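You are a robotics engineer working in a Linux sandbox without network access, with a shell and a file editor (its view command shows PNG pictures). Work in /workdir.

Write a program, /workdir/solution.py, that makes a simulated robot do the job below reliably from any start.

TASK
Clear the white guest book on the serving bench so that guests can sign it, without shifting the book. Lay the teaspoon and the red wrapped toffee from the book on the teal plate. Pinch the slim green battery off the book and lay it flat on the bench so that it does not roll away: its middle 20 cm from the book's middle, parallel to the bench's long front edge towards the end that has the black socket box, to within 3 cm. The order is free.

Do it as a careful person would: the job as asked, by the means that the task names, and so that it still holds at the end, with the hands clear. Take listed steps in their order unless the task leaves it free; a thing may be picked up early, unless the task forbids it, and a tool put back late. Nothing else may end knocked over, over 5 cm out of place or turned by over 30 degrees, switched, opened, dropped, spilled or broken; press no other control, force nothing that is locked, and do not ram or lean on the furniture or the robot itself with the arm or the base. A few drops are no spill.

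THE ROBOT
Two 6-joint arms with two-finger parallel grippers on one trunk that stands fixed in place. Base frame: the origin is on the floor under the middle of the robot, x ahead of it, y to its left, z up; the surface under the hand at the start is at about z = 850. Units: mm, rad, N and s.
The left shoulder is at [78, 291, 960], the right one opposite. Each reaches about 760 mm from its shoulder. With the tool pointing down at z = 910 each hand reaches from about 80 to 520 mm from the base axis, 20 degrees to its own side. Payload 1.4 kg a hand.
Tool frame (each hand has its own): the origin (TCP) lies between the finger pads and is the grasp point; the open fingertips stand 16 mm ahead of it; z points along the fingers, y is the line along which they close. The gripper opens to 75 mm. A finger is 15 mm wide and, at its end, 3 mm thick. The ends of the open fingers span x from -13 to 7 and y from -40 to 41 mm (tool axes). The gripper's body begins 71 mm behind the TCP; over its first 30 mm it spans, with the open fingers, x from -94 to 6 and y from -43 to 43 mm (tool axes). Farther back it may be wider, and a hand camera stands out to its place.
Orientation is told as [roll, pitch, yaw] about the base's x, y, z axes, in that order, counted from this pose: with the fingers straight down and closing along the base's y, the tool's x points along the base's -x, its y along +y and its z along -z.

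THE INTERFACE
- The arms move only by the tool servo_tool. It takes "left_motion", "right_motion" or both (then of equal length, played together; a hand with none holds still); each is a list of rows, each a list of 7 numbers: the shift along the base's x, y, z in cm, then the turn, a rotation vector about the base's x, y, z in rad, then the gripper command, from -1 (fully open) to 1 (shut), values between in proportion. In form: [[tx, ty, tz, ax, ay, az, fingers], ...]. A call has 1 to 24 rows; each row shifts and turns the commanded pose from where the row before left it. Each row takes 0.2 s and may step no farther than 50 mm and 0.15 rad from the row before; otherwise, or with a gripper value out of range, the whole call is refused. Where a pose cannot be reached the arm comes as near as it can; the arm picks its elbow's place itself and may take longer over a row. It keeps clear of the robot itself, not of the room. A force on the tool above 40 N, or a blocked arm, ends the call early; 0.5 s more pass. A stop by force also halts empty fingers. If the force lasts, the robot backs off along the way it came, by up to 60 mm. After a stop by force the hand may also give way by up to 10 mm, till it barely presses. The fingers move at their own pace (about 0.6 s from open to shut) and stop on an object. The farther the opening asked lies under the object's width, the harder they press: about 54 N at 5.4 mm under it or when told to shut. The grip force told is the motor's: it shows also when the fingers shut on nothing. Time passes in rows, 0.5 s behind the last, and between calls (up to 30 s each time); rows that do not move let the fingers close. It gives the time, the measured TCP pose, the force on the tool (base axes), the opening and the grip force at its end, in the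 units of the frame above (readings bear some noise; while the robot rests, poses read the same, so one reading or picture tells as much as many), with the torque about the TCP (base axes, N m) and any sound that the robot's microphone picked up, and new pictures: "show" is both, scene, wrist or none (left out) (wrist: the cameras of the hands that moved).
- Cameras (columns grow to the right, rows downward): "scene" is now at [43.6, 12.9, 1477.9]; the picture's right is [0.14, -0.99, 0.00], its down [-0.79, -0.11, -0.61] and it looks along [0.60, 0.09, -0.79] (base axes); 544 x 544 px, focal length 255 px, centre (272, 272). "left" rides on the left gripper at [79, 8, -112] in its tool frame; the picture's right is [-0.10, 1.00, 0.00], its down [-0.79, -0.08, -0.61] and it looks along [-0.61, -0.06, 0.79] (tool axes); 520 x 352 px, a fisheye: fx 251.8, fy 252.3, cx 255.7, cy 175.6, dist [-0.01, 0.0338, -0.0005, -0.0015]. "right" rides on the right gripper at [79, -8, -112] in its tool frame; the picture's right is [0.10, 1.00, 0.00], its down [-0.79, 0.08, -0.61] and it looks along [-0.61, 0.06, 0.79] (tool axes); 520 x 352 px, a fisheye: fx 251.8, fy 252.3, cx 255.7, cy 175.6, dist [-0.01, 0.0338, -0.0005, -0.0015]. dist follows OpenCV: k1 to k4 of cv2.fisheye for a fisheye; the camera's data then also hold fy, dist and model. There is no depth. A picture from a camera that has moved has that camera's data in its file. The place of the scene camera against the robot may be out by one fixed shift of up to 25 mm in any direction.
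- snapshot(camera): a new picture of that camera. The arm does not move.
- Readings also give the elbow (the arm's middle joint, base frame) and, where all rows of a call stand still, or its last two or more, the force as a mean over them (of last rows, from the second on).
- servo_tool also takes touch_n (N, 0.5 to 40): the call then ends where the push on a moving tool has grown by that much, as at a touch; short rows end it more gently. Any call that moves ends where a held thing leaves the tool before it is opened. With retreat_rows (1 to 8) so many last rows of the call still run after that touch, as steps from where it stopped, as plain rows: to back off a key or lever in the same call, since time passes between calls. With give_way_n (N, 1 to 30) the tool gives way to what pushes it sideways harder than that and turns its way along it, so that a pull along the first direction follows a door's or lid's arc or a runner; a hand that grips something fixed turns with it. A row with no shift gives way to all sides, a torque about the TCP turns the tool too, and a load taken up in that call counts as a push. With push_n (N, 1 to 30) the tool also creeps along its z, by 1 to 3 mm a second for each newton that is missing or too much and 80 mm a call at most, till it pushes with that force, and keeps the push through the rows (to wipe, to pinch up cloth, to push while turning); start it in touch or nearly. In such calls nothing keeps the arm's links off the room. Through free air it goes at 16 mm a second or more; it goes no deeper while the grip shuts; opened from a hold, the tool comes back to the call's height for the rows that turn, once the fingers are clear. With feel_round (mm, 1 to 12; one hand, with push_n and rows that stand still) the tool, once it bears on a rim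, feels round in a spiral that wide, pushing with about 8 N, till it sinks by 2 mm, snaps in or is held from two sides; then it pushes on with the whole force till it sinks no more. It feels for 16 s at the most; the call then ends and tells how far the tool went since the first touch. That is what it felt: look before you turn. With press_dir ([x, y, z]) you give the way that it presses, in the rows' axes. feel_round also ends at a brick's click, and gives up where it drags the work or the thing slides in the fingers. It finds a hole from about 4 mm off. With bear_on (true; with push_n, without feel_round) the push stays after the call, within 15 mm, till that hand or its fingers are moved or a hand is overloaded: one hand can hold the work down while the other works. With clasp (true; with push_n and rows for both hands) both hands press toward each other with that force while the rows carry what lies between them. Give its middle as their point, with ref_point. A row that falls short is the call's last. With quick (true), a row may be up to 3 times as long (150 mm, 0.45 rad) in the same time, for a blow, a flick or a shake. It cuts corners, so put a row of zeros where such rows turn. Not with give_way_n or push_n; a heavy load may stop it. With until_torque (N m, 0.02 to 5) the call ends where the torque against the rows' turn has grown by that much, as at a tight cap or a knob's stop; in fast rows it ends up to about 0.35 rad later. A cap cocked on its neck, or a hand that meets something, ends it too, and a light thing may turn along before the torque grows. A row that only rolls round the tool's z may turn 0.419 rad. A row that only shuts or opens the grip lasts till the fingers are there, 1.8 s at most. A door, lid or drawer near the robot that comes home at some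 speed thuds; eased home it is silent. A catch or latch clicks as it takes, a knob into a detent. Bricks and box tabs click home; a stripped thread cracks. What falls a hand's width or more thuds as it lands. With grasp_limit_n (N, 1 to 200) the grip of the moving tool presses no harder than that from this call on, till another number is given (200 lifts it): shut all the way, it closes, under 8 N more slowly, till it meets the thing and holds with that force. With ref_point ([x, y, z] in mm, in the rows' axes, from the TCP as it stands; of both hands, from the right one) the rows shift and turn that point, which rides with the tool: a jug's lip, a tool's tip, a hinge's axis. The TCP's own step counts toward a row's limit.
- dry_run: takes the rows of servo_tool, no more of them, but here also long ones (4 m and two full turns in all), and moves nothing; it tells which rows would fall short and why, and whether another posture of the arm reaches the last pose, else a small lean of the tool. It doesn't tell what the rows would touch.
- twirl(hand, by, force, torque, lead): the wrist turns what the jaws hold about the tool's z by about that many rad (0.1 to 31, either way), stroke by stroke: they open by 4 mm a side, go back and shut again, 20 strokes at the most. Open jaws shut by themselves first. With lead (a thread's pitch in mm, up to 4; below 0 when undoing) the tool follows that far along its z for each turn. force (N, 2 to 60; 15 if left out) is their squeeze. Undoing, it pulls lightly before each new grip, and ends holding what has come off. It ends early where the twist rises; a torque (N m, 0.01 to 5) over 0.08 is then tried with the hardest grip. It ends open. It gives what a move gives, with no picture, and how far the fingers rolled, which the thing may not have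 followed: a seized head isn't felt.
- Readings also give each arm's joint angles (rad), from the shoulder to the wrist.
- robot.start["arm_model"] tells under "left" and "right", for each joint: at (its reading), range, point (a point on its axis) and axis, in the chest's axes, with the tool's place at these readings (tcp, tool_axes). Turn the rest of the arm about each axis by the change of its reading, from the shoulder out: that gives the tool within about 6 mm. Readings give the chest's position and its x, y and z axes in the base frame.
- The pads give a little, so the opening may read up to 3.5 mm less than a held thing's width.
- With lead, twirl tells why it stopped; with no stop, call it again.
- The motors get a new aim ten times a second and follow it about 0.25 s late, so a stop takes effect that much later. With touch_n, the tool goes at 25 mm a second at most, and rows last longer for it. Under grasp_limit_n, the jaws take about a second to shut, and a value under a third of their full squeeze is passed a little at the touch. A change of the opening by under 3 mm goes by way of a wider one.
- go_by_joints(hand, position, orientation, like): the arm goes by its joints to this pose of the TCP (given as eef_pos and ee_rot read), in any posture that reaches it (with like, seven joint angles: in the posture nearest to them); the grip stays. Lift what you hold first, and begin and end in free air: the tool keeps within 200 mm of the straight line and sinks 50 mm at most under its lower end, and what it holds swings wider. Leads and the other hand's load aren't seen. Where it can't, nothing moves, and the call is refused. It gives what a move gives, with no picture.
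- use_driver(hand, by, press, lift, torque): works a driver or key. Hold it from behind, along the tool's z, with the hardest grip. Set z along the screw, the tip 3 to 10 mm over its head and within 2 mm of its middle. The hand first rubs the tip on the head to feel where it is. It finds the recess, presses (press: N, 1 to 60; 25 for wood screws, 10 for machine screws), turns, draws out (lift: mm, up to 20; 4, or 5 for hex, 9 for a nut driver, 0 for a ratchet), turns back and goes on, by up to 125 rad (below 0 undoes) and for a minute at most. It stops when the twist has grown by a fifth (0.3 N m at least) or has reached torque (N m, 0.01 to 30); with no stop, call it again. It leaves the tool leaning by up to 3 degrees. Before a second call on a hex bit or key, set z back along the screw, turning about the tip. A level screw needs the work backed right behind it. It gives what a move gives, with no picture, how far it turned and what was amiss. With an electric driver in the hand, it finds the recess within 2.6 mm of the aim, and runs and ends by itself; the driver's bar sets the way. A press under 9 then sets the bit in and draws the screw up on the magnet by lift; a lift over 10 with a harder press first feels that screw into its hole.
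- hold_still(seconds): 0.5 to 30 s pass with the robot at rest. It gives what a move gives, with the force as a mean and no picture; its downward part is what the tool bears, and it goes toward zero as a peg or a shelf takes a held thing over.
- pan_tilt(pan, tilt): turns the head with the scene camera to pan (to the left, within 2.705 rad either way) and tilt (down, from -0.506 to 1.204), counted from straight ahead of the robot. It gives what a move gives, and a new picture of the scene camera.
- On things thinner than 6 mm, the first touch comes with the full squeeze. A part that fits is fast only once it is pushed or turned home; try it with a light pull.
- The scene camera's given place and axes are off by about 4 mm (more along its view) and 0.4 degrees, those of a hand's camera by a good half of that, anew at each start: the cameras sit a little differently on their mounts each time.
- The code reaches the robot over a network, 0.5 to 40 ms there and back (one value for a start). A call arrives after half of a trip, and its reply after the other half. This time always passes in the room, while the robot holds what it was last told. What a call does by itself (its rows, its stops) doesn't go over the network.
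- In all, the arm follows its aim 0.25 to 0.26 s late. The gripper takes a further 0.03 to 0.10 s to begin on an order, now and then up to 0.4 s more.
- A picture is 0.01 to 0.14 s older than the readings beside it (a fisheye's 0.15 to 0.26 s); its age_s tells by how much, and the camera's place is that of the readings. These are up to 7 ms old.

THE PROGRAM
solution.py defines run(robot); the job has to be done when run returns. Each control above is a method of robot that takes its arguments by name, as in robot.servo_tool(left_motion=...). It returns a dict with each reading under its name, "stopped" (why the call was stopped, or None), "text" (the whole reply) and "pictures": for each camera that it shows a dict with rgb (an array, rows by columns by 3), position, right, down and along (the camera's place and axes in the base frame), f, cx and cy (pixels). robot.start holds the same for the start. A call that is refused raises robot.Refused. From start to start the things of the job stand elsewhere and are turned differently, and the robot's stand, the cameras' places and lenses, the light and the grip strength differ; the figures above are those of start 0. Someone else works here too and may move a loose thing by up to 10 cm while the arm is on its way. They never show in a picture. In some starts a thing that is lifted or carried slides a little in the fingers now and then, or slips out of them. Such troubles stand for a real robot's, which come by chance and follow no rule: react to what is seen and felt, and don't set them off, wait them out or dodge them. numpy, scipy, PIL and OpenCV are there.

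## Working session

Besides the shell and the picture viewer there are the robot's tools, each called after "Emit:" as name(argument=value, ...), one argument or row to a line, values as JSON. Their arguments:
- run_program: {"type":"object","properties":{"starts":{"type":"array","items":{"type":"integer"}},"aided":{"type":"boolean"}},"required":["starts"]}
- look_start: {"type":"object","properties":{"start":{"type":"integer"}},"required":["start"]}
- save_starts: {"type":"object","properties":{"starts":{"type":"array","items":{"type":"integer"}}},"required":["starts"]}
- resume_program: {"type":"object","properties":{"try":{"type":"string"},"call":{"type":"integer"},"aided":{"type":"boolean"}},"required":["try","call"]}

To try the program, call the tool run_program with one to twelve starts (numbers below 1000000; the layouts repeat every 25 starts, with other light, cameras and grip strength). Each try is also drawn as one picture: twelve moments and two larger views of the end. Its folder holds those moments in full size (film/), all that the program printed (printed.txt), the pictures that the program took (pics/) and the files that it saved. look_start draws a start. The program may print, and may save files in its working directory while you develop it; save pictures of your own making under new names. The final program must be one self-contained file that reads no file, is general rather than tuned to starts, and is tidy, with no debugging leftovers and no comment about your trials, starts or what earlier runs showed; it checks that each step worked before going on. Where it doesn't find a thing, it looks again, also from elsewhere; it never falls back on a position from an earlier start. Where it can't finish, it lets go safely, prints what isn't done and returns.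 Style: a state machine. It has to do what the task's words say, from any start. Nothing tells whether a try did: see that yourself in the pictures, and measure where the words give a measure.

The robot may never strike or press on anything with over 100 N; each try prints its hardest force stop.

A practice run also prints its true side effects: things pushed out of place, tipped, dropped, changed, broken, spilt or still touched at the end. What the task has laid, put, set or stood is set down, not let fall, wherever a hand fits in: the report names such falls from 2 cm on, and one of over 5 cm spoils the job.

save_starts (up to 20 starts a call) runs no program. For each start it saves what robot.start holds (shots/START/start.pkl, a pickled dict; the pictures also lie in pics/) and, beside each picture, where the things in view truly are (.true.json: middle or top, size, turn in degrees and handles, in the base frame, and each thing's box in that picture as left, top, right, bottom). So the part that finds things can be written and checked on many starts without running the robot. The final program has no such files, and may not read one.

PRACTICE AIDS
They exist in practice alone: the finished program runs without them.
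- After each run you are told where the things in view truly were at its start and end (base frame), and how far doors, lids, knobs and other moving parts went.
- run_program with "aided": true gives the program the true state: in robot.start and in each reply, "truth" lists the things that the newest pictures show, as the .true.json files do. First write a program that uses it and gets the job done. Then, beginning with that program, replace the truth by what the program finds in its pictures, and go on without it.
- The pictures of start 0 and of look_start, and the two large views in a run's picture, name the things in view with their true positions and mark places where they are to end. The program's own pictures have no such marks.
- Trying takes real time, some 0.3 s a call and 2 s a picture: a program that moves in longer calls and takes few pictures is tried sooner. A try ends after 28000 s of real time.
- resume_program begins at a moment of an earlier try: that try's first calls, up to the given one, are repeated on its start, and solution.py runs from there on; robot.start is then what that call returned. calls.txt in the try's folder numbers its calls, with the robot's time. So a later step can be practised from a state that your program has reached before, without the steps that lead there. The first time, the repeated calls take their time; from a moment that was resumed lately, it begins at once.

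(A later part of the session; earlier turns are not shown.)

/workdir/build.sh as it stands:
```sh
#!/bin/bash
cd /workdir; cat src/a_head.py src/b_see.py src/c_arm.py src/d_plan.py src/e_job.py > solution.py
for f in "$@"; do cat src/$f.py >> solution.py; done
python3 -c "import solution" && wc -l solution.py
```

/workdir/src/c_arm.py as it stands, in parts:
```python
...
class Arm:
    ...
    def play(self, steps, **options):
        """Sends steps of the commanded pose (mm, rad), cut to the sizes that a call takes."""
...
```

```bash
cd /workdir; cat src/e_job.py src/z_debug.py
```

```text
# ---------------------------------------------------------------- the job

class State(Enum):
    SURVEY = auto()
    CHOOSE = auto()
    APPROACH = auto()
    STRADDLE = auto()
    PINCH = auto()
    CARRY = auto()
    SET_DOWN = auto()
    RELEASE = auto()
    RECOVER = auto()
    FINISH = auto()
    END = auto()


class Job:
    HEAD_POSES = ((0.1, 0.95), (-0.2, 0.85), (0.35, 1.05), (0.0, 0.7))
    MOST_ATTEMPTS = 6
    GRIP_FORCE = 25.0

    def __init__(self, robot):
        self.robot = robot
        self.arms = [Arm(robot, side) for side in ("left", "right")]
        self.layout = None
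        self.attempts = dict.fromkeys(KINDS, 0)
        self.kind = self.transfer = None
        self.held_at = None         # the point under the held thing's middle, in the tool
        self.troubles = 0

    def run(self):
        state = State.SURVEY
        while state is not State.END:
            try:
                state = getattr(self, state.name.lower())()
            except (Interrupted, self.robot.Refused) as trouble:
                print(f"{state.name.lower()}: {trouble}")
                self.troubles += 1
                state = State.END if state is State.FINISH else State.RECOVER
        left = [kind.name for kind in KINDS if not (self.layout and self.layout.in_place(kind))]
        print("Not done: " + ", ".join(left) if left else "Done: the book is clear and all things are in place.")

    @property
    def arm(self):
        return self.transfer.arm

    @property
    def thing(self):
        return self.layout.things[self.kind]

    def holding(self):
        return self.held_at is not None and self.arm.gap > self.kind.least_gap

    def look(self, arm):
        """Takes a hand picture and corrects the hand's error and the plate's place from it."""
        layout, view = self.layout, arm.view()
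        guess = np.r_[arm.error, layout.book, layout.book_yaw, layout.plate]
        view.correct(guess)
        if not arm.error_known:
            top = TopView(view, layout.book, 190, BOOK_Z, 2.5)
            _, book, _ = top.search(top.whiteness(), BOOK_OUTLINE, [layout.book_yaw], 15,
                                    distance(top.xy, layout.book) < 50)
            guess[:2] += layout.book - book
            view.correct(guess)
        top = TopView(view, layout.plate, 240, PLATE_RIM_Z, 2.5)
        score, plate, _ = top.search(top.tealness(), PLATE_OUTLINE, [0], 15, distance(top.xy, layout.plate) < 130)
        if score > 0.45 and distance(plate, layout.plate) > 12:
            guess[9:] = plate
        shift, turn = (4, 0.02) if arm.error_known else (10, 0.05)
        spread = np.array([shift] * 3 + [turn] * 3 + [0.01, 0.01, 1e-4, 6, 6])
        state, on_book, on_plate = align(view, guess, spread)
        if on_book < 22 and not (arm.error_known and on_plate >= 22):
            view.correct(arm.error)
            return view, False
        arm.error, arm.error_known = state[:6], True
        if on_plate >= 22:
            layout.plate = state[9:]
        return view, True

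    def sight(self):
        """Looks at the thing in hand's reach and its neighbours. Returns how far it has shifted."""
        view, aligned = self.look(self.arm)
        if not aligned and not self.arm.error_known:
            raise Interrupted("the book isn't where it was")
        before = self.thing
        for kind, known in list(self.layout.things.items()):
            if distance(known.xy, before.xy) < 130:
                thing, score = fit_thing(view, known)
                if score < 0.45 or self.layout.surface(thing.xy) != known.z:
                    thing = find_thing(view, self.layout, kind, known.xy, 130 + kind.stations[-1, 0])
                if thing:
                    self.layout.things[kind] = thing
                elif kind is self.kind:
                    raise Interrupted(f"the {kind.name} isn't where it was")
        return distance(self.thing.xy, before.xy)

    def survey(self):
        """With both hands out of the way, maps the bench; looks from elsewhere for what's missing."""
        for arm in self.arms:
            arm.park()
        self.layout = None
        for pan, tilt in self.HEAD_POSES:
            layout = map_bench(self.robot.pan_tilt(pan=pan, tilt=tilt)["pictures"]["scene"])
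            if layout and self.layout:
                self.layout.things = {**layout.things, **self.layout.things}
            self.layout = self.layout or layout
            if self.layout and len(self.layout.things) == len(KINDS):
                break
        return State.CHOOSE if self.layout else State.FINISH

    def choose(self):
        """Takes the first thing that is out of place and can be got at."""
        transfers = []
        for kind in KINDS:
            if kind in self.layout.things and not self.layout.in_place(kind) \
                    and self.attempts[kind] < self.MOST_ATTEMPTS:
                transfer = plan_transfer(self.layout, self.arms, self.layout.things[kind])
                if transfer:
                    transfers.append(transfer)
                    if transfer.cost < 25:
                        break
        if not transfers:
            return State.FINISH
        self.transfer = min(transfers, key=lambda transfer: transfer.cost)
        self.kind = self.transfer.goal.kind
        self.attempts[self.kind] += 1
        return State.APPROACH

    def approach(self):
        """Hovers over the thing and looks, until the thing is where the hand expects it."""
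        arm = self.arm
        for _ in range(4):
            tcp, tool = self.transfer.grip.pose(self.thing)
            tcp[2] = max(tcp[2] + LOOK_HEIGHT - 10, BOOK_Z + 56)
            if arm.parked:
                back = 60 * (arm.shoulder - tcp[:2]) / distance(arm.shoulder, tcp[:2])
                arm.move(tcp + [*back, 35], tool, 26)
            arm.opening = self.transfer.grip.opening
            arm.move(tcp, tool, 14)
            self.sight()
            transfer = plan_transfer(self.layout, [arm], self.thing)
            if transfer is None or transfer.cost > self.transfer.cost + 30:
                raise Interrupted(f"the {self.kind.name} needs another plan")
            self.transfer = transfer
            goal, goal_tool = transfer.grip.pose(self.thing)
            if distance(goal[:2], arm.tcp[:2]) < 35 and distance(rotation_vector(goal_tool @ arm.tool.T), 0) < 0.3:
                return State.STRADDLE
        raise Interrupted(f"the {self.kind.name} doesn't keep still")

    def straddle(self):
        """Lowers the open fingers round the thing, just clear of what it lies on."""
        arm, grip = self.arm, self.transfer.grip
        arm.opening = grip.opening
        tcp, tool = grip.pose(self.thing)
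        arm.settle(tcp + READY_HEIGHT * UP, tool, 10, 3)
        if self.sight() > 8:
            return State.APPROACH
        tcp, tool = grip.pose(self.thing)
        if distance(tcp[:2], arm.tcp[:2]) > 3.5:
            arm.settle(tcp + READY_HEIGHT * UP, tool, 6, 2.5)
        arm.move(tcp + 5 * UP, tool, 5)
        for _ in range(3):
            arm.settle(tcp, tool, 3, np.array([2.5, 2.5, 1.2]))
            if self.sight() > 8:
                arm.rise_to(tcp[2] + READY_HEIGHT + 10)
                return State.APPROACH
            tcp, tool = grip.pose(self.thing)
            if distance(tcp[:2], arm.tcp[:2]) < 4 and abs(tcp[2] - arm.tcp[2]) < 1.8:
                return State.PINCH
        raise Interrupted(f"the fingers don't get round the {self.kind.name}")

    def pinch(self):
        """Centres the fingers, so that closing doesn't push the thing, and shuts them."""
        arm, thing = self.arm, self.thing
        point = at_height(thing.point(self.transfer.grip.along), thing.z + 7)
        for _ in range(6):
            off_centre = (point - arm.tcp) @ arm.tool[:, 1]
            if abs(off_centre) < (0.35 if self.kind is SPOON else 1.2):
                break
            arm.nudge(off_centre)
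        self.held_at = arm.tool.T @ (at_height(thing.xy, thing.z) - arm.tcp)
        arm.set_fingers(0, 6, grasp_limit_n=self.GRIP_FORCE)
        if not self.holding():
            raise Interrupted(f"the fingers missed the {self.kind.name}")
        return State.CARRY

    def goal_pose(self, lift):
        goal = self.transfer.goal
        tool = tool_axes(self.transfer.goal_tilt, goal.yaw + self.transfer.grip.yaw)
        return at_height(goal.xy, goal.z + lift) - tool @ self.held_at, tool

    def carry(self):
        """Carries the thing just clear of what is on the way, and checks that the goal holds."""
        arm, layout = self.arm, self.layout
        for _ in range(3):
            goal, start = self.transfer.goal, arm.tcp + arm.tool @ self.held_at
            way = np.linspace(start[:2], goal.xy, 30)[:, None, None]
            reach = self.kind.stations[-1, 0] + 15
            swept = way + np.multiply.outer(np.linspace(0, reach, 8), CIRCLE[::4])
            clear_z = layout.top(swept, self.kind).max() + 12
            arm.settle(arm.tcp + (clear_z - start[2]) * UP, arm.tool, 6, 4)
            arm.move(*self.goal_pose(clear_z - goal.z), 13)
            if not self.holding():
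                raise Interrupted(f"the {self.kind.name} has slipped out")
            plate = layout.plate
            self.look(arm)
            if self.kind is BATTERY or goal.z != PLATE_FLOOR_Z:
                return State.SET_DOWN
            goal.xy = goal.xy + layout.plate - plate
            if distance(layout.plate, plate) < 15:
                return State.SET_DOWN
        raise Interrupted("the plate doesn't keep still")

    def set_down(self):
        arm = self.arm
        arm.settle(*self.goal_pose(14), 8, 4)
        arm.move(*self.goal_pose(5), 3)
        if not arm.touch_down(self.goal_pose(0)[0][2]):
            raise Interrupted(f"nothing bears the {self.kind.name}")
        return State.RELEASE

    def release(self):
        """Opens a little and lets the thing come to rest between the fingers, then draws off."""
        arm = self.arm
        self.held_at = None
        width = arm.gap
        arm.set_fingers(width + 5, 5)
        arm.set_fingers(max(self.transfer.grip.opening, width + 12), 3)
        arm.rise_to(arm.tcp[2] + 25, 4)
        return State.SURVEY

    def recover(self):
        """Lets go safely of whatever is held, and starts again from a fresh look."""
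        if self.troubles > 14:
            return State.FINISH
        if self.transfer and self.arm.opening == 0:
            if self.holding():
                under = self.arm.tcp + self.arm.tool @ self.held_at
                self.arm.touch_down(self.arm.tcp[2] - under[2] + self.layout.surface(under[:2]))
                return State.RELEASE
            self.held_at = None
            self.arm.set_fingers(self.transfer.grip.opening, 3)
        return State.SURVEY

    def finish(self):
        for arm in self.arms:
            arm.park()
        return State.END


def run(robot):
    Job(robot).run()


# ======== development only ========
import pickle as _pk, time as _time
_LOG=[]; _EV=[]
_N={'teaspoon':'teaspoon','toffee':'wrapped toffee','battery':'aa battery'}
def _f(a,n=1): return np.round(np.asarray(a,float),n).tolist()
class _Spy:
    def __init__(s,r): s._r=r; s.start=r.start; s.Refused=r.Refused; s.truth={}; s.t=0; s.n=0; s._see(r.start)
    def _see(s,rep):
        s.t=rep['t']
        if rep.get('pictures'): s.truth.update({t['name']:t for t in rep.get('truth',[])})
    def __getattr__(s,name):
        def call(**kw):
            rep=getattr(s._r,name)(**kw); s.n+=1; s._see(rep); _LOG.append((name,kw,rep))
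            if rep.get('stopped') or 'sound' in rep['text']: print('   !!',s.t,[l for l in rep['text'].split('\n') if not l.startswith(('left_','right_','chest','head','t:'))])
            return rep
        return call
def _wrap(cls,name,after):
    f=getattr(cls,name)
    def g(self,*a,**k):
        out=f(self,*a,**k); after(self,out,*a,**k); return out
    setattr(cls,name,g)
def _things(job):
    L=job.layout;T=job.robot.truth;out=[]
    d=L.book-T['guest book']['centre'][:2] if 'guest book' in T else np.zeros(2)
    for k,t in L.things.items():
        x=f"{k.name[:3]} {_f(t.xy-d)} {np.degrees(wrap(t.yaw)):.1f} z{t.z:.0f} s{getattr(t,'score',0):.2f}"
        if _N[k.name] in T: u=T[_N[k.name]]; x+=f" (true {_f(u['centre'],0)} {u['yaw']:.0f} tilt {u['tilt']})"
        out.append(x)
    return ' | '.join(out)
for _s in State:
    if _s is not State.END:
        def _mk(name,f):
            def g(self):
                print(f'[{self.robot.t:.1f} #{self.robot.n}] {name}'); return f(self)
            return g
        setattr(Job,_s.name.lower(),_mk(_s.name,getattr(Job,_s.name.lower())))
_al=align
def align(view,guess,spread):
    out=_al(view,guess,spread); s=out[0]
    _EV.append(dict(n=len(_LOG),state=s,guess=guess,origin=view.origin,axes=view.axes))
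    print('    align',_f(s[:3]),_f(np.degrees(s[3:6])),'plate',_f(s[9:]-s[6:8]),out[1:]); return out
_ft=fit_thing
def fit_thing(view,guess):
    t,s=_ft(view,guess); t.score=s; return t,s
_wrap(Job,'sight',lambda j,o: print('    sight',_things(j),'mount',_f(j.arm.mount_shifts[-1:]),len(j.arm.mount_shifts)))
_wrap(Job,'survey',lambda j,o: j.layout and print('    survey book',_f(j.layout.book),'edge',_f(np.degrees(j.layout.edge_yaw)),_f(j.layout.book[0]-j.layout.edge_offset),_things(j),'goal miss',_f(j.layout.things[BATTERY].xy-j.layout.battery_goal()) if BATTERY in j.layout.things else None))
def _tr(j,o):
    t=j.transfer
    if t and o is not State.FINISH: print('    plan',j.kind.name,t.arm.side,'along',t.grip.along,'aside',t.grip.aside,'yaw',_f(np.degrees(wrap(t.grip.yaw))),'open',_f(t.grip.opening),'tilt',_f(np.degrees([t.grip.tilt,t.goal_tilt])),'goal',_f(t.goal.xy),_f(np.degrees(wrap(t.goal.yaw))),'cost',_f(t.cost))
_wrap(Job,'choose',_tr);_wrap(Job,'approach',_tr)
_wrap(Arm,'move',lambda a,o,p,R,*x: print('      move',_f(p,0),'err',_f(a.tcp-p),_f(np.degrees(rotation_vector(a.tool@R.T))),'elbow',_f(a.angles[2],2)))
_wrap(Arm,'nudge',lambda a,o,d: print('      nudge',_f(d,2),_f(a.tcp)))
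_wrap(Arm,'set_fingers',lambda a,o,*x,**k: print('      fingers',_f(x[0]),'gap',a.gap,a.reading('grasp_force'),_f(a.tcp)))
_wrap(Arm,'touch_down',lambda a,o,z: print('      touch',o,'z-expected',_f(a.tcp[2]-z),_f([r[2][a.side+'_eef_pos'][2]+a.error[2]-z for r in _LOG[-9:]])))
def run(robot):
    t0=_time.process_time(); job=Job(_Spy(robot))
    try: job.run()
    finally:
        print('cpu',round(_time.process_time()-t0,1)); _pk.dump(dict(start=robot.start,log=_LOG,ev=_EV),open('log.pkl','wb'))
```

```bash
cd /workdir; ./build.sh z_debug
```

```text
1167 solution.py
```

Emit:
run_program(
  starts=[0],
  aided=true,
)

```text
start 0: the program crashed; ended at 18 s after 8 calls; force stops 0; side effects: none; picture: runs/006_start0/film.png
truly, at the start (base frame, mm): teaspoon middle [518.0, 143.0, 868.0], turned 0.0 degrees; side plate middle [518.0, 309.0, 860.0], turned 172.0 degrees; wrapped toffee middle [518.0, 88.0, 867.0], turned 0.0 degrees; aa battery middle [518.0, 13.0, 868.0], turned 0.0 degrees; serving bench left end top [510.0, 50.0, 850.0], turned 0.0 degrees; tea bag middle [675.0, -390.0, 853.0]; guest book middle [518.0, 73.0, 855.0], turned 0.0 degrees; tea bag middle [665.0, -465.0, 853.0]; top serving bench drawer middle [657.0, -250.0, 660.0], slid to 0.0 (shut 0.0, open 638.0); mug middle [730.0, -540.0, 897.0], turned -110.0 degrees; milk jug middle [830.0, -380.0, 900.0], turned -100.0 degrees
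truly, at the end (base frame, mm): teaspoon middle [518.0, 143.0, 868.0], turned 0.0 degrees; side plate middle [518.0, 309.0, 860.0], turned 172.0 degrees; wrapped toffee middle [518.0, 88.0, 867.0], turned 0.0 degrees; aa battery middle [518.0, 13.0, 868.0], turned 0.0 degrees; serving bench left end top [510.0, 50.0, 850.0], turned 0.0 degrees; guest book middle [518.0, 73.0, 855.0], turned 0.0 degrees; white lantern door middle [802.0, 220.0, 942.0], turned to 0.0 degrees (shut 0.0, open 120.0); washing-up bowl middle [875.0, 55.0, 880.0], turned 0.0 degrees; kitchen scale tare button middle [674.0, 340.0, 869.0], slid to -0.0 (shut 0.0, open 2.0); wine glass middle [890.0, -90.0, 952.0], turned 0.0 degrees; top serving bench drawer middle [657.0, -250.0, 660.0], slid to 0.0 (shut 0.0, open 638.0); battery candle middle [850.0, 220.0, 897.0], turned 0.0 degrees; white lantern middle [850.0, 220.0, 977.0], turned -90.0 degrees; sugar bowl middle [850.0, -230.0, 878.0], turned 0.0 degrees; tea bag middle [675.0, -390.0, 853.0]
truly, parts that move: top serving bench drawer slides from 0 (shut) to 638 (open) mm: 0 at the start, 0 to 0 on the way, 0 at the end; kitchen scale tare button slides from 0 (shut) to 2 (open) mm: -0 at the start, -0 to -0 on the way, -0 at the end; white lantern door turns from 0 (shut) to 120 (open) degrees: 0 at the start, 0 to 0 on the way, 0 at the end; white lantern carry ring turns from 0 (shut) to 95 (open) degrees: 0 at the start, 0 to 0 on the way, 0 at the end
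 -0.1] elbow 1.69
      move [398.0, -300.0, 936.0] err [-0.1, 0.4, -0.3] [-0.0, 0.2, 0.1] elbow 1.47
      move [328.0, -300.0, 971.0] err [-0.4, 0.3, 0.2] [0.0, -0.2, 0.1] elbow 1.7
      move [290.0, -450.0, 1010.0] err [1.4, -2.3, -0.1] [-0.2, -0.2, -0.1] elbow 1.69
    align [0.0, 0.0, -6.1] [0.1, 0.0, -0.0] plate [0.1, 234.3] (np.int64(96), np.int64(72))
    survey book [517.0, 66.5] edge 0.0 148.0 bat [519.4, 13.7] -0.1 z861 s0.48 (true [518.0, 13.0, 868.0] 0 tilt 0) | tea [520.0, 142.9] 0.3 z861 s0.66 (true [518.0, 143.0, 868.0] 0 tilt 0) | tof [518.5, 87.2] 175.9 z861 s0.46 (true [518.0, 88.0, 867.0] 0 tilt 0) goal miss [1.4, 140.7]
[9.2 #5] CHOOSE
    plan battery right along 0 aside 0 yaw 0.0 open 36.4 tilt [29.0, 29.0] goal [517.0, -133.5] -0.1 cost 4.9
[9.2 #5] APPROACH
      move [464.0, -26.0, 954.0] err [0.0, -0.3, 1.3] [0.3, 0.4, 0.1] elbow 1.14
      move [514.0, 7.0, 919.0] err [-0.1, 0.9, 1.0] [0.2, -0.1, 0.1] elbow 0.7
cpu 2.6
Traceback (most recent call last):
  File "solution.py", line 1165, in run
    try: job.run()
         ~~~~~~~^^
  File "solution.py", line 889, in run
    state = getattr(self, state.name.lower())()
  File "solution.py", line 1128, in g
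    out=f(self,*a,**k); after(self,out,*a,**k); return out
  File "solution.py", line 1142, in g
    print(f'[{self.robot.t:.1f} #{self.robot.n}] {name}'); return f(self)
                                                                  ~^^^^^^
  File "solution.py", line 994, in approach
    self.sight()
    ~~~~~~~~~~^^
  File "solution.py", line 1128, in g
    out=f(self,*a,**k); after(self,out,*a,**k); return out
  File "solution.py", line 936, in sight
    view, aligned = self.look(self.arm)
                    ~~~~~~~~~^^^^^^^^^^
  File "solution.py", line 910, in look
    layout, view = self.layout, arm.view()
                                ~~~~~~~~^^
  File "solution.py", line 689, in view
    self.reply = self.robot.snapshot(camera=self.side)
                 ~~~~~~~~~~~~~~~~~~~^^^^^^^^^^^^^^^^^^
  File "solution.py", line 1121, in call
    rep=getattr(s._r,name)(**kw); s.n+=1; s._see(rep); _LOG.append((name,kw,rep))
                                          ~~~~~~^^^^^
  File "solution.py", line 1117, in _see
    s.t=rep['t']
        ~~~^^^^^
KeyError: 't'
```

```bash
cd /workdir; cat runs/006_start0/printed.txt | head -20; cat runs/006_start0/calls.txt | cut -c1-200; ls runs/006_start0 runs/006_start0/pics; cat probe_head.py | head -60
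```

```text
[0.0 #0] SURVEY
      move [290.0, 450.0, 1010.0] err [0.9, 2.0, -1.3] [0.1, 0.2, -0.1] elbow 1.69
      move [398.0, -300.0, 936.0] err [-0.1, 0.4, -0.3] [-0.0, 0.2, 0.1] elbow 1.47
      move [328.0, -300.0, 971.0] err [-0.4, 0.3, 0.2] [0.0, -0.2, 0.1] elbow 1.7
      move [290.0, -450.0, 1010.0] err [1.4, -2.3, -0.1] [-0.2, -0.2, -0.1] elbow 1.69
    align [0.0, 0.0, -6.1] [0.1, 0.0, -0.0] plate [0.1, 234.3] (np.int64(96), np.int64(72))
    survey book [517.0, 66.5] edge 0.0 148.0 bat [519.4, 13.7] -0.1 z861 s0.48 (true [518.0, 13.0, 868.0] 0 tilt 0) | tea [520.0, 142.9] 0.3 z861 s0.66 (true [518.0, 143.0, 868.0] 0 tilt 0) | tof [518.5, 87.2] 175.9 z861 s0.46 (true [518.0, 88.0, 867.0] 0 tilt 0) goal miss [1.4, 140.7]
[9.2 #5] CHOOSE
    plan battery right along 0 aside 0 yaw 0.0 open 36.4 tilt [29.0, 29.0] goal [517.0, -133.5] -0.1 cost 4.9
[9.2 #5] APPROACH
      move [464.0, -26.0, 954.0] err [0.0, -0.3, 1.3] [0.3, 0.4, 0.1] elbow 1.14
      move [514.0, 7.0, 919.0] err [-0.1, 0.9, 1.0] [0.2, -0.1, 0.1] elbow 0.7
cpu 2.6
Traceback (most recent call last):
  File "solution.py", line 1165, in run
    try: job.run()
1 2.8 s servo_tool
2 4.8 s servo_tool
3 6.2 s servo_tool
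4 8.1 s servo_tool
5 9.2 s pan_tilt
6 15.9 s servo_tool
7 17.7 s servo_tool
8 17.7 s snapshot
runs/006_start0:
calls.txt
film
film.png
log.pkl
pics
printed.txt
solution.py

runs/006_start0/pics:
000_left.json
000_left.png
000_right.json
000_right.png
000_scene.json
000_scene.png
006_scene.json
006_scene.png
010_right.json
010_right.png
import numpy as np, pickle
from scipy.spatial.transform import Rotation as Rot
DOWN=np.diag([-1.,1,-1])
def ori(tilt,yaw=0,roll=0):
    return Rot.from_euler('xyz',np.radians([roll,-tilt,yaw])).as_matrix()@DOWN
class P:
    def __init__(s,robot):
        s.r=robot; s.last=robot.start; s.log=[]; s.cmd={h:s.pose(h) for h in('left','right')}; s.g={'left':-1,'right':-1}
    def pose(s,h):
        return np.array(s.last[h+'_eef_pos']),Rot.from_euler('xyz',s.last[h+'_ee_rot']).as_matrix()@DOWN
    def go(s,h,p=None,R=None,g=None,step=30,pad=0,tag='',**kw):
        p0,R0=s.cmd[h]
        p=p0 if p is None else np.array(p,float); R=R0 if R is None else R
        if g is not None: s.g[h]=g
        rv=Rot.from_matrix(R@R0.T).as_rotvec()
        n=int(max(1,np.ceil(np.linalg.norm(p-p0)/step),np.ceil(np.linalg.norm(rv)/.1)))
        rows=[[*((p-p0)/n/10),*(rv/n),s.g[h]]]*n+[[0]*6+[s.g[h]]]*pad
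        s.last=s.r.servo_tool(**{h+'_motion':[[float(x) for x in r] for r in rows]},**kw)
        s.cmd[h]=(p,R)
        a,B=s.pose(h)
        print(tag,'t',s.last['t'],'cmd',np.round(p,1),'err',np.round(a-p,1),np.round(np.degrees(Rot.from_matrix(B@R.T).as_rotvec()),1),'F',s.last[h+'_wrist_force'],'gap',s.last[h+'_finger_gap'],s.last[h+'_grasp_force'],s.last['stopped'])
        s.log.append(dict(tag=tag,h=h,cmd=(p,R),rep=s.last))
```

```bash
cd /workdir; python3 -c "
import pickle
d=pickle.load(open('runs/006_start0/log.pkl','rb'))
for n,k,r in d['log'][-3:]: print(n,list(r.keys()))
"; cat runs/006_start0/pics/010_right.json; grep -n snapshot -r runs/00[1-5]*/solution.py | head
```

```text
pan_tilt ['stopped', 'text', 't', 'left_eef_pos', 'left_ee_rot', 'left_wrist_force', 'left_ft_torque', 'left_finger_gap', 'left_grasp_force', 'left_joint angles', 'left_elbow', 'right_eef_pos', 'right_ee_rot', 'right_wrist_force', 'right_ft_torque', 'right_finger_gap', 'right_grasp_force', 'right_joint angles', 'right_elbow', 'chest position', 'chest axes', 'head pan, tilt', 'truth', 'pictures']
servo_tool ['stopped', 'text', 't', 'left_eef_pos', 'left_ee_rot', 'left_wrist_force', 'left_ft_torque', 'left_finger_gap', 'left_grasp_force', 'left_joint angles', 'left_elbow', 'right_eef_pos', 'right_ee_rot', 'right_wrist_force', 'right_ft_torque', 'right_finger_gap', 'right_grasp_force', 'right_joint angles', 'right_elbow', "right joints allow a turn about the tool's z of", 'chest position', 'chest axes', 'head pan, tilt', 'truth', 'pictures']
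servo_tool ['stopped', 'text', 't', 'left_eef_pos', 'left_ee_rot', 'left_wrist_force', 'left_ft_torque', 'left_finger_gap', 'left_grasp_force', 'left_joint angles', 'left_elbow', 'right_eef_pos', 'right_ee_rot', 'right_wrist_force', 'right_ft_torque', 'right_finger_gap', 'right_grasp_force', 'right_joint angles', 'right_elbow', "right joints allow a turn about the tool's z of", 'chest position', 'chest axes', 'head pan, tilt', 'truth', 'pictures']
{"position": [388.8, 0.9, 979.0], "right": [-0.0863, 0.9952, -0.0443], "down": [0.3911, 0.0748, 0.9173], "along": [0.9163, 0.0617, -0.3958], "f": 251.8, "cx": 255.7, "cy": 175.6, "fy": 252.3, "dist": [-0.01, 0.0338, -0.0005, -0.0015], "model": "fisheye", "age_s": 0.219}
```

```bash
cd /workdir; python3 - <<'E'
import re
s=open('src/c_arm.py').read()
s=s.replace('''        self.reply = self.robot.snapshot(camera=self.side)
''','''        self.play(np.zeros((1, 6)), show="wrist")
''')
open('src/c_arm.py','w').write(s)
s=open('src/z_debug.py').read()
s=s.replace("out[1:]); return out","int(out[1]),int(out[2])); return out")
open('src/z_debug.py','w').write(s)
E
./build.sh z_debug
```

```text
1167 solution.py
```

Emit:
run_program(
  starts=[0],
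  aided=true,
)

```text
start 0: the program ran to its end; ended at 258 s after 152 calls; force stops 0; side effects: teaspoon doesn't lie flat; picture: runs/007_start0/film.png
truly, at the start (base frame, mm): teaspoon middle [518.0, 143.0, 868.0], turned 0.0 degrees; side plate middle [518.0, 309.0, 860.0], turned 172.0 degrees; wrapped toffee middle [518.0, 88.0, 867.0], turned 0.0 degrees; aa battery middle [518.0, 13.0, 868.0], turned 0.0 degrees; serving bench left end top [510.0, 50.0, 850.0], turned 0.0 degrees; tea bag middle [675.0, -390.0, 853.0]; guest book middle [518.0, 73.0, 855.0], turned 0.0 degrees; tea bag middle [665.0, -465.0, 853.0]; top serving bench drawer middle [657.0, -250.0, 660.0], slid to 0.0 (shut 0.0, open 638.0); mug middle [730.0, -540.0, 897.0], turned -110.0 degrees; milk jug middle [830.0, -380.0, 900.0], turned -100.0 degrees
truly, at the end (base frame, mm): teaspoon middle [513.0, 309.0, 864.0], turned -12.0 degrees; side plate middle [518.0, 310.0, 860.0], turned 171.0 degrees; wrapped toffee middle [519.0, 358.0, 862.0], turned -1.0 degrees; aa battery middle [518.0, 11.0, 868.0], turned 0.0 degrees; serving bench left end top [510.0, 50.0, 850.0], turned 0.0 degrees; tea bag middle [665.0, -465.0, 853.0]; tea bag middle [675.0, -390.0, 853.0]; kitchen scale tare button middle [674.0, 340.0, 869.0], slid to -0.0 (shut 0.0, open 2.0)
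truly, parts that move: top serving bench drawer slides from 0 (shut) to 638 (open) mm: 0 at the start, 0 to 0 on the way, 0 at the end; kitchen scale tare button slides from 0 (shut) to 2 (open) mm: -0 at the start, -0 to -0 on the way, -0 at the end; white lantern door turns from 0 (shut) to 120 (open) degrees: 0 at the start, 0 to 0 on the way, 0 at the end; white lantern carry ring turns from 0 (shut) to 95 (open) degrees: 0 at the start, 0 to 0 on the way, 0 at the end; left serving bench door turns from 0 (shut) to 108 (open) degrees: 0 at the start, 0 to 0 on the way, 0 at the end
 tilt [25.0, 25.0] goal [517.2, 349.7] 179.7 cost 4.0
[223.2 #128] STRADDLE
      move [512.0, 82.0, 903.0] err [-0.4, -0.6, -1.5] [0.1, 0.1, -0.1] elbow 1.17
    align [-1.8, -7.7, 2.3] [1.8, -1.2, -0.9] plate [1.2, 237.3] 72 34
    sight bat [519.3, 11.5] -2.6 z861 s0.71 (true [518.0, 12.0, 868.0] 0 tilt 12) | tea [516.1, 308.2] -12.0 z855 s0.41 (true [513.0, 308.0, 864.0] -11 tilt 18) | tof [517.5, 88.3] -179.3 z861 s0.82 (true [518.0, 88.0, 867.0] 0 tilt 0) mount [[-2.5, 1.6, 1.8]] 2
      move [512.0, 82.0, 886.0] err [-0.2, 1.7, 1.0] [0.1, 0.0, 0.1] elbow 1.22
      move [512.0, 82.0, 881.0] err [-0.5, -1.3, 0.6] [-0.1, -0.1, 0.2] elbow 1.23
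    align [-0.9, -5.5, 2.3] [1.8, -1.1, -0.7] plate [1.5, 237.7] 83 34
    sight bat [519.8, 11.7] -3.3 z861 s0.70 (true [518.0, 12.0, 868.0] 0 tilt 12) | tea [516.1, 308.2] -12.0 z855 s0.41 (true [513.0, 308.0, 864.0] -11 tilt 18) | tof [517.5, 88.4] -179.9 z861 s0.84 (true [518.0, 88.0, 867.0] 0 tilt 0) mount [[-2.5, 1.6, 1.8]] 2
[229.2 #133] PINCH
      fingers 0.0 gap 14.3 20.6 [512.5, 82.9, 880.1]
[232.6 #134] CARRY
      move [513.0, 83.0, 902.0] err [-0.3, 0.1, -1.2] [0.2, 0.5, -0.0] elbow 1.15
      move [514.0, 350.0, 902.0] err [-0.5, 1.3, 2.2] [0.0, -0.3, 0.2] elbow 1.47
    align [-0.3, -10.2, 1.5] [2.2, -0.3, 0.1] plate [2.0, 234.6] 41 50
[239.5 #137] SET_DOWN
      move [514.0, 347.0, 889.0] err [0.6, -0.4, 1.2] [-0.3, -0.3, 0.2] elbow 1.52
      move [514.0, 347.0, 880.0] err [-0.7, 0.0, -0.7] [0.2, 0.2, 0.0] elbow 1.55
      touch True z-expected -1.2 [28.4, 15.2, 4.3, 1.6, -0.0, -1.1, -1.3, -1.4, -1.2]
[246.5 #145] RELEASE
      fingers 19.3 gap 19.1 0.0 [515.1, 346.5, 874.1]
      fingers 37.0 gap 37.2 0.0 [515.5, 345.1, 874.3]
      move [516.0, 345.0, 899.0] err [-0.7, 0.4, -0.4] [-0.0, 0.4, -0.1] elbow 1.49
[251.6 #148] SURVEY
      move [515.0, 345.0, 936.0] err [-1.4, 0.0, -1.0] [-0.1, 0.1, -0.0] elbow 1.38
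      move [444.0, 338.0, 971.0] err [-1.6, 0.9, 2.5] [0.1, -0.2, 0.2] elbow 1.64
      move [290.0, 450.0, 1010.0] err [0.7, 1.1, 1.1] [0.1, 0.2, -0.0] elbow 1.64
    align [0.0, 0.0, -6.3] [0.1, 0.1, -0.0] plate [0.2, 235.3] 96 72
    survey book [516.5, 66.9] edge 0.0 148.0 bat [516.1, 11.9] 0.3 z861 s0.50 (true [518.0, 11.0, 868.0] 0 tilt 11) | tea [517.8, 308.0] -12.2 z855 s0.43 (true [513.0, 309.0, 864.0] -12 tilt 18) | tof [522.0, 356.0] 2.9 z855 s0.52 (true [519.0, 358.0, 862.0] -1 tilt 0) goal miss [-1.9, 138.9]
[257.7 #152] CHOOSE
[257.7 #152] FINISH
Not done: battery
cpu 42.9
```

```bash
cd /workdir; cut -c1-330 runs/007_start0/printed.txt | head -70
```

```text
[0.0 #0] SURVEY
      move [290.0, 450.0, 1010.0] err [0.9, 2.0, -1.3] [0.1, 0.2, -0.1] elbow 1.69
      move [398.0, -300.0, 936.0] err [0.3, 0.4, -0.4] [-0.0, 0.3, 0.0] elbow 1.47
      move [328.0, -300.0, 971.0] err [-0.3, 0.1, -0.3] [0.0, -0.2, 0.1] elbow 1.7
      move [290.0, -450.0, 1010.0] err [0.7, -1.7, -0.1] [-0.3, -0.1, -0.1] elbow 1.69
    align [0.0, 0.0, -6.0] [0.1, 0.0, -0.0] plate [0.1, 234.3] 96 72
    survey book [517.0, 66.4] edge 0.0 148.0 bat [518.3, 12.8] 0.1 z861 s0.48 (true [518.0, 13.0, 868.0] 0 tilt 0) | tea [520.0, 142.8] 0.3 z861 s0.66 (true [518.0, 143.0, 868.0] 0 tilt 0) | tof [517.1, 87.6] -178.0 z861 s0.45 (true [518.0, 88.0, 867.0] 0 tilt 0) goal miss [0.3, 139.8]
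[9.2 #5] CHOOSE
    plan battery right along 0 aside 0 yaw 0.0 open 36.4 tilt [29.0, 29.0] goal [517.0, -133.6] 0.1 cost 4.9
[9.2 #5] APPROACH
      move [463.0, -27.0, 954.0] err [-0.5, 0.3, 1.8] [0.2, 0.4, 0.1] elbow 1.15
      move [513.0, 6.0, 919.0] err [0.1, 1.2, 1.0] [0.3, -0.2, 0.1] elbow 0.73
    align [3.1, -9.2, -0.4] [-4.6, -0.9, 2.7] plate [0.8, 237.9] 68 33
    sight bat [518.6, 13.3] 0.1 z861 s0.57 (true [518.0, 13.0, 868.0] 0 tilt 0) | tea [520.0, 142.8] 0.3 z861 s0.66 (true [518.0, 143.0, 868.0] 0 tilt 0) | tof [518.0, 88.3] -178.4 z861 s0.80 (true [518.0, 88.0, 867.0] 0 tilt 0) mount [] 0
    plan battery right along 0 aside 0 yaw 0.0 open 36.4 tilt [29.0, 29.0] goal [517.0, -133.6] 0.1 cost 4.9
[18.6 #8] STRADDLE
      move [513.0, 7.0, 903.0] err [-2.6, -2.0, -7.9] [-1.0, 0.8, -0.1] elbow 0.85
      move [513.0, 7.0, 903.0] err [2.7, 2.7, 6.0] [0.6, -0.8, -0.0] elbow 0.83
      move [513.0, 7.0, 903.0] err [-1.6, 0.3, -3.7] [-0.1, 0.0, -0.0] elbow 0.87
      move [513.0, 7.0, 903.0] err [-0.0, 0.3, 3.9] [0.2, -0.1, -0.2] elbow 0.84
    align [0.2, -6.3, 0.1] [-4.6, -1.0, 2.7] plate [1.0, 238.2] 71 33
    sight bat [519.3, 13.3] 0.1 z861 s0.53 (true [518.0, 13.0, 868.0] 0 tilt 0) | tea [517.0, 143.3] 1.5 z861 s0.52 (true [518.0, 143.0, 868.0] 0 tilt 0) | tof [517.5, 88.1] -179.0 z861 s0.80 (true [518.0, 88.0, 867.0] 0 tilt 0) mount [[-1.3, -3.2, 2.7]] 1
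      move [514.0, 7.0, 903.0] err [2.1, 0.8, 0.5] [0.3, -0.2, 0.2] elbow 0.82
      move [514.0, 7.0, 886.0] err [-3.4, -0.8, -4.0] [-0.5, 0.6, 0.1] elbow 0.92
      move [514.0, 7.0, 881.0] err [-1.2, -2.1, -0.2] [-0.3, 0.3, -0.1] elbow 0.93
    align [-0.5, -6.5, -0.2] [-4.6, -0.8, 2.7] plate [2.1, 239.4] 67 30
    sight bat [533.5, 11.5] -179.9 z861 s0.40 (true [518.0, 11.0, 868.0] 0 tilt 13) | tea [517.0, 143.3] 1.5 z861 s0.52 (true [518.0, 143.0, 868.0] 0 tilt 0) | tof [517.5, 88.3] -178.4 z861 s0.80 (true [518.0, 88.0, 867.0] 0 tilt 0) mount [[-1.3, -3.2, 2.7]] 1
      move [512.0, 4.0, 913.0] err [1.8, -0.1, -0.3] [0.2, -0.3, -0.2] elbow 0.79
[30.1 #18] APPROACH
approach: the pose is out of reach
[30.1 #18] RECOVER
[30.1 #18] SURVEY
      move [514.0, 4.0, 936.0] err [0.2, -0.2, 1.9] [0.1, -0.3, 0.1] elbow 0.64
      move [456.0, -35.0, 971.0] err [-0.3, -0.3, -2.6] [-0.3, 0.5, 0.3] elbow 1.18
      move [290.0, -450.0, 1010.0] err [0.4, -0.4, 1.7] [0.5, 0.1, -0.0] elbow 1.64
    align [0.0, 0.0, -6.2] [0.1, 0.0, -0.0] plate [0.2, 234.4] 96 72
    survey book [516.9, 66.6] edge 0.0 148.0 bat [516.1, 11.9] 0.3 z861 s0.50 (true [518.0, 11.0, 868.0] 0 tilt 13) | tea [520.0, 142.8] 0.3 z861 s0.66 (true [518.0, 143.0, 868.0] 0 tilt 0) | tof [517.1, 87.6] -178.0 z861 s0.46 (true [518.0, 88.0, 867.0] 0 tilt 0) goal miss [-1.9, 138.9]
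[38.5 #22] CHOOSE
    plan battery right along 0 aside 0 yaw 0.0 open 36.4 tilt [25.0, 25.0] goal [516.9, -133.4] 0.3 cost 3.1
[38.5 #22] APPROACH
      move [461.0, -28.0, 954.0] err [1.0, 1.1, 1.7] [0.0, -0.5, -0.2] elbow 1.07
      move [511.0, 5.0, 919.0] err [0.7, -0.1, 0.8] [-0.1, -0.4, -0.0] elbow 0.55
    align [-0.6, -6.2, -0.2] [-4.4, -1.1, 2.9] plate [0.8, 237.8] 69 33
    sight bat [518.6, 11.3] 1.5 z861 s0.61 (true [518.0, 11.0, 868.0] 0 tilt 13) | tea [520.0, 142.8] 0.3 z861 s0.66 (true [518.0, 143.0, 868.0] 0 tilt 0) | tof [517.6, 87.9] -179.5 z861 s0.79 (true [518.0, 88.0, 867.0] 0 tilt 0) mount [[-2.4, -3.6, 3.2]] 2
    plan battery right along 0 aside 0 yaw 0.0 open 36.4 tilt [29.0, 29.0] goal [516.9, -133.4] 1.5 cost 4.8
[47.8 #25] STRADDLE
      move [513.0, 5.0, 903.0] err [-0.9, -0.1, -3.2] [0.1, 0.5, -0.2] elbow 0.85
      move [513.0, 5.0, 903.0] err [0.1, 0.1, 1.3] [0.1, -0.2, 0.0] elbow 0.85
    align [0.4, -8.6, -0.8] [-4.6, -0.9, 2.4] plate [1.0, 238.4] 64 31
    sight bat [532.1, 11.4] -179.9 z861 s0.54 (true [518.0, 11.0, 868.0] 0 tilt 13) | tea [520.0, 142.8] 0.3 z861 s0.66 (true [518.0, 143.0, 868.0] 0 tilt 0) | tof [517.6, 88.1] -179.0 z861 s0.81 (true [518.0, 88.0, 867.0] 0 tilt 0) mount [[-2.5, -3.1, 3.6]] 3
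[50.9 #28] APPROACH
approach: the pose is out of reach
[50.9 #28] RECOVER
[50.9 #28] SURVEY
      move [514.0, 3.0, 936.0] err [-0.7, 0.9, 2.2] [-0.1, -0.2, 0.2] elbow 0.65
      move [455.0, -35.0, 971.0] err [0.7, -3.3, -2.5] [-0.5, 0.3, -0.0] elbow 1.19
      move [290.0, -450.0, 1010.0] err [-0.1, 2.3, -0.2] [0.2, -0.3, -0.2] elbow 1.66
    align [0.0, 0.0, -6.0] [0.1, 0.0, -0.0] plate [0.2, 234.4] 96 72
    survey book [516.9, 66.6] edge 0.0 148.0 bat [517.6, 12.1] -0.8 z861 s0.51 (true [518.0, 11.0, 868.0] 0 tilt 13) | tea [520.0, 142.9] 0.3 z861 s0.66 (true [518.0, 143.0, 868.0] 0 tilt 0) | tof [517.1, 87.6] -178.0 z861 s0.45 (true [518.0, 88.0, 867.0] 0 tilt 0) goal miss [-0.4, 139.1]
[59.9 #32] CHOOSE
    plan battery right along 0 aside 0 yaw 0.0 open 36.4 tilt [29.0, 29.0] goal [516.9, -133.4] -0.8 cost 4.9
[59.9 #32] APPROACH
      move [462.0, -28.0, 954.0] err [-0.2, -0.6, -0.1] [0.1, 0.2, 0.1] elbow 1.17
      move [512.0, 6.0, 919.0] err [0.3, 0.6, 2.9] [0.2, -0.2, 0.1] elbow 0.74
    align [-0.7, -6.3, 0.0] [-4.5, -1.0, 2.7] plate [0.8, 237.8] 64 33
    sight bat [519.1, 11.1] 0.7 z861 s0.60 (true [518.0, 11.0, 868.0] 0 tilt 13) | tea [520.0, 142.9] 0.3 z861 s0.66 (true [518.0, 143.0, 868.0] 0 tilt 0) | tof [518.0, 88.3] -178.4 z861 s0.80 (true [518.0, 88.0, 867.0] 0 tilt 0) mount [[-2.5, -3.1, 3.6]] 3
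    plan battery right along 0 aside 0 yaw 0.0 open 36.4 tilt [29.0, 29.0] goal [516.9, -133.4] 0.7 cost 4.9
[69.2 #35] STRADDLE
      move [513.0, 5.0, 903.0] err [-1.4, -0.2, -7.1] [-0.7, 0.6, -0.2] elbow 0.84
      move [513.0, 5.0, 903.0] err [-0.1, -1.2, -3.6] [-0.4, 0.3, 0.1] elbow 0.85
```

View /workdir/runs/007_start0/film.png

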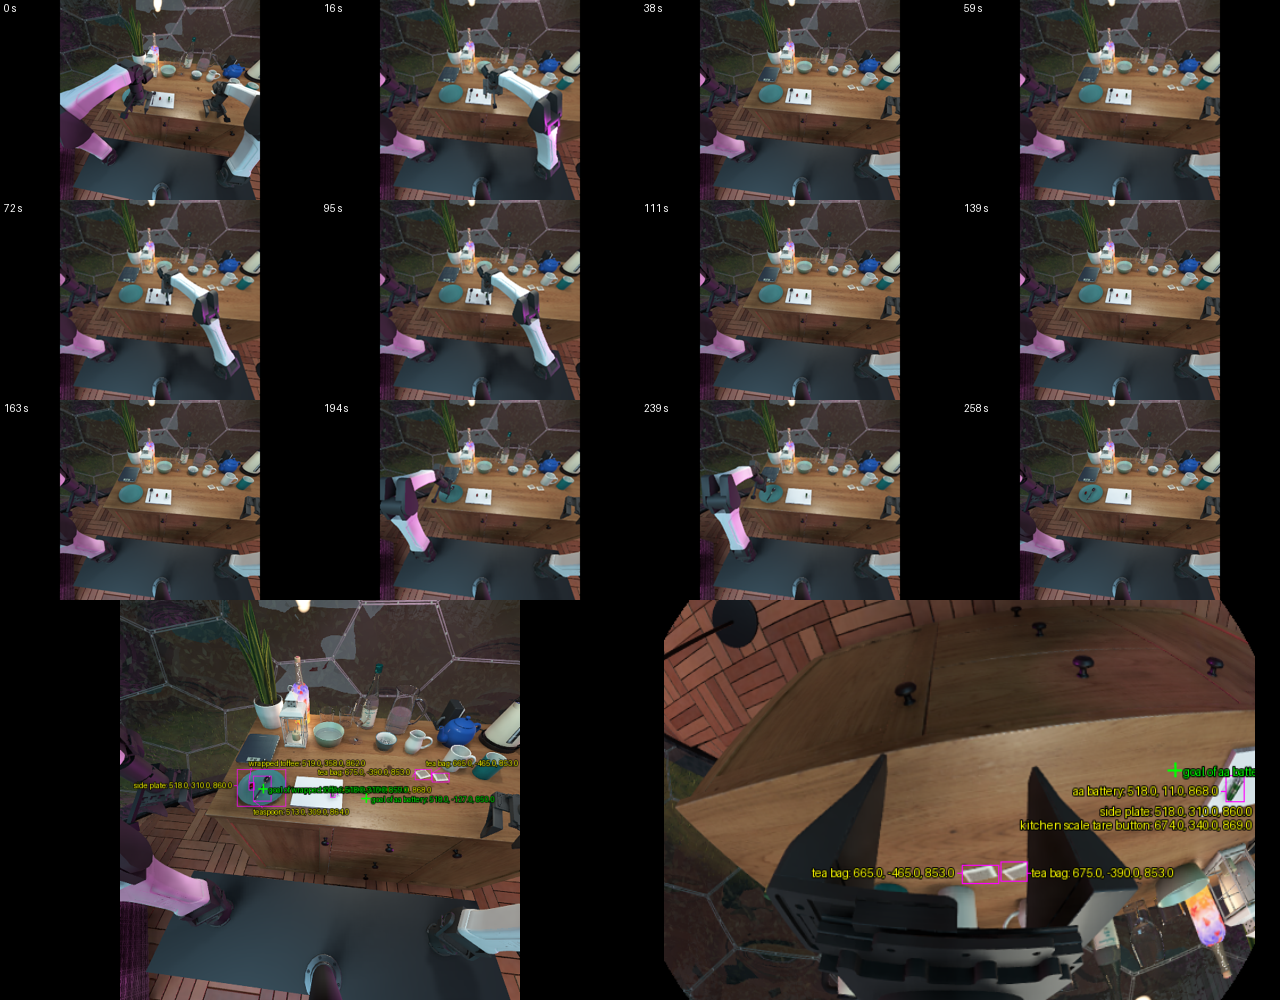

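```bash
cd /workdir; grep -n "plan teaspoon" runs/007_start0/printed.txt | head -1; cut -c1-300 runs/007_start0/printed.txt | sed -n '/plan teaspoon/,/plan toffee/p' | head -70; ls runs/007_start0/pics/*.png | tr '\n' ' ' | sed 's#runs/007_start0/pics/##g'
```

```text
167:    plan teaspoon left along -19 aside 0 yaw 0.0 open 28.0 tilt [25.0, 25.0] goal [517.0, 300.9] 0.3 cost 2.7
    plan teaspoon left along -19 aside 0 yaw 0.0 open 28.0 tilt [25.0, 25.0] goal [517.0, 300.9] 0.3 cost 2.7
[162.6 #88] APPROACH
      move [439.0, 157.0, 954.0] err [-1.2, -1.5, -0.4] [-0.2, 0.0, 0.2] elbow 1.61
      move [495.0, 136.0, 919.0] err [-1.4, -2.3, 2.3] [0.0, -0.1, 0.2] elbow 1.38
    align [1.4, -5.5, 1.9] [1.7, -1.1, -0.8] plate [0.3, 236.1] 85 45
    sight bat [516.1, 11.9] 0.3 z861 s0.51 (true [518.0, 11.0, 868.0] 0 tilt 13) | tea [506.0, 120.2] -10.5 z861 s0.60 (true [511.0, 118.0, 868.0] -12 tilt 0) | tof [517.6, 88.1] 178.8 z861 s0.79 (true [518.0, 88.0, 867.0] 0 tilt 0) mount [] 0
    plan teaspoon left along -19 aside 0 yaw 0.0 open 28.0 tilt [25.0, 25.0] goal [517.1, 302.6] -10.5 cost 2.7
[169.8 #91] STRADDLE
      move [482.0, 118.0, 903.0] err [0.3, 1.3, -0.5] [0.2, 0.2, 0.0] elbow 1.49
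    align [2.4, -4.4, 1.4] [1.8, -1.2, -0.6] plate [0.6, 236.2] 81 39
    sight bat [519.3, 12.1] -5.7 z861 s0.71 (true [518.0, 11.0, 868.0] 0 tilt 13) | tea [518.3, 116.7] -11.9 z861 s0.58 (true [511.0, 118.0, 868.0] -12 tilt 0) | tof [517.6, 88.1] 178.8 z861 s0.79 (true [518.0, 88.0, 867.0] 0 tilt 0) mount [] 0
[173.0 #93] APPROACH
      move [495.0, 115.0, 919.0] err [1.5, 0.2, 2.6] [-0.1, -0.3, 0.2] elbow 1.37
    align [1.7, -6.2, 1.8] [1.7, -1.3, -0.8] plate [0.7, 235.9] 83 36
    sight bat [519.3, 11.8] -4.1 z861 s0.72 (true [518.0, 11.0, 868.0] 0 tilt 13) | tea [516.3, 117.1] -11.9 z861 s0.62 (true [511.0, 118.0, 868.0] -12 tilt 0) | tof [517.3, 87.9] 178.0 z861 s0.79 (true [518.0, 88.0, 867.0] 0 tilt 0) mount [] 0
    plan teaspoon left along -28 aside 0 yaw 0.0 open 28.9 tilt [25.0, 25.0] goal [517.5, 302.5] -11.9 cost 4.7
[175.6 #95] STRADDLE
      move [484.0, 117.0, 903.0] err [-1.4, -0.1, -2.4] [0.1, 0.1, -0.2] elbow 1.5
    align [2.4, -4.7, 1.1] [1.8, -1.1, -0.7] plate [0.5, 236.1] 79 38
    sight bat [520.1, 12.3] -7.8 z861 s0.69 (true [518.0, 11.0, 868.0] 0 tilt 13) | tea [518.5, 116.7] -11.9 z861 s0.56 (true [511.0, 118.0, 868.0] -12 tilt 0) | tof [517.3, 87.9] 178.0 z861 s0.79 (true [518.0, 88.0, 867.0] 0 tilt 0) mount [] 0
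      move [486.0, 117.0, 903.0] err [-1.3, 0.8, -0.4] [0.1, 0.2, -0.1] elbow 1.48
      move [486.0, 117.0, 886.0] err [0.1, -0.0, -3.1] [0.0, 0.1, 0.0] elbow 1.53
      move [486.0, 117.0, 881.0] err [-0.6, -0.1, -0.9] [0.3, -0.0, -0.0] elbow 1.54
    align [2.3, -4.8, 2.1] [1.7, -1.1, -0.7] plate [0.9, 236.5] 75 36
    sight bat [521.0, 11.9] -6.0 z861 s0.67 (true [518.0, 11.0, 868.0] 0 tilt 13) | tea [520.5, 116.4] -12.0 z861 s0.47 (true [511.0, 118.0, 868.0] -12 tilt 0) | tof [517.3, 87.9] 178.0 z861 s0.79 (true [518.0, 88.0, 867.0] 0 tilt 0) mount [] 0
[182.7 #101] PINCH
      nudge 0.72 [485.6, 117.6, 880.2]
      nudge -0.42 [484.8, 116.6, 879.5]
      nudge 0.74 [485.8, 118.3, 879.6]
      nudge -1.18 [485.4, 116.9, 879.4]
      fingers 0.0 gap 6.3 27.2 [484.8, 116.1, 879.5]
[189.1 #106] CARRY
      move [485.0, 116.0, 903.0] err [0.0, 0.6, 0.5] [0.0, 0.2, 0.0] elbow 1.48
      move [484.0, 309.0, 903.0] err [-0.6, -0.4, 0.8] [-0.1, 0.1, 0.1] elbow 1.67
    align [1.4, -7.4, 1.0] [1.7, -0.8, -0.7] plate [-0.5, 235.8] 80 59
[194.8 #109] SET_DOWN
      move [482.0, 309.0, 887.0] err [0.5, -1.0, 0.1] [-0.0, -0.0, 0.2] elbow 1.72
      move [482.0, 309.0, 878.0] err [0.3, 0.4, -0.7] [-0.2, 0.0, 0.0] elbow 1.74
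      touch True z-expected 1.9 [14.1, 4.3, 4.1, 4.1, 3.2, 2.3, 1.9, 1.6, 1.9]
[202.9 #118] RELEASE
      fingers 11.3 gap 11.4 0.1 [484.7, 308.9, 873.4]
      fingers 28.9 gap 28.3 0.1 [484.7, 309.0, 873.4]
      move [485.0, 309.0, 898.0] err [-2.2, 0.9, 0.9] [-0.1, 0.5, 0.1] elbow 1.69
[207.9 #121] SURVEY
      move [483.0, 310.0, 936.0] err [0.0, 0.0, 0.5] [0.1, -0.0, 0.0] elbow 1.58
      move [413.0, 308.0, 971.0] err [-0.5, -0.8, 0.4] [0.0, -0.1, 0.2] elbow 1.79
      move [290.0, 450.0, 1010.0] err [0.5, 0.4, -1.3] [-0.2, 0.4, -0.1] elbow 1.65
    align [0.0, 0.0, -6.3] [0.1, 0.1, -0.0] plate [0.2, 234.1] 96 72
    survey book [516.6, 66.8] edge 0.0 148.0 bat [517.6, 12.1] -0.8 z861 s0.51 (true [518.0, 12.0, 868.0] 0 tilt 12) | tea [516.1, 308.2] -12.0 z855 s0.41 (true [513.0, 308.0, 864.0] -11 tilt 18) | tof [517.1, 87.6] -178.0 z861 s0.46 (true [518.0, 88.0, 867.0] 0 tilt 0) goal miss [-0.4, 139.1]
[214.3 #125] CHOOSE
    plan toffee left along 0 aside 0 yaw -180.0 open 37.0 tilt [25.0, 25.0] goal [516.8, 254.9] -178.0 cost 4.1
000_left.png 000_right.png 000_scene.png 006_scene.png 010_right.png 016_right.png 021_right.png 027_scene.png 031_right.png 034_right.png 040_scene.png 044_right.png 049_right.png 054_scene.png 058_right.png 064_right.png 070_right.png 076_scene.png 080_right.png 083_right.png 088_right.png 094_scene.png 098_right.png 103_right.png 108_scene.png 111_left.png 114_left.png 116_left.png 118_left.png 123_left.png 132_left.png 149_scene.png 152_left.png 154_left.png 158_left.png 162_left.png 179_scene.png 
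```

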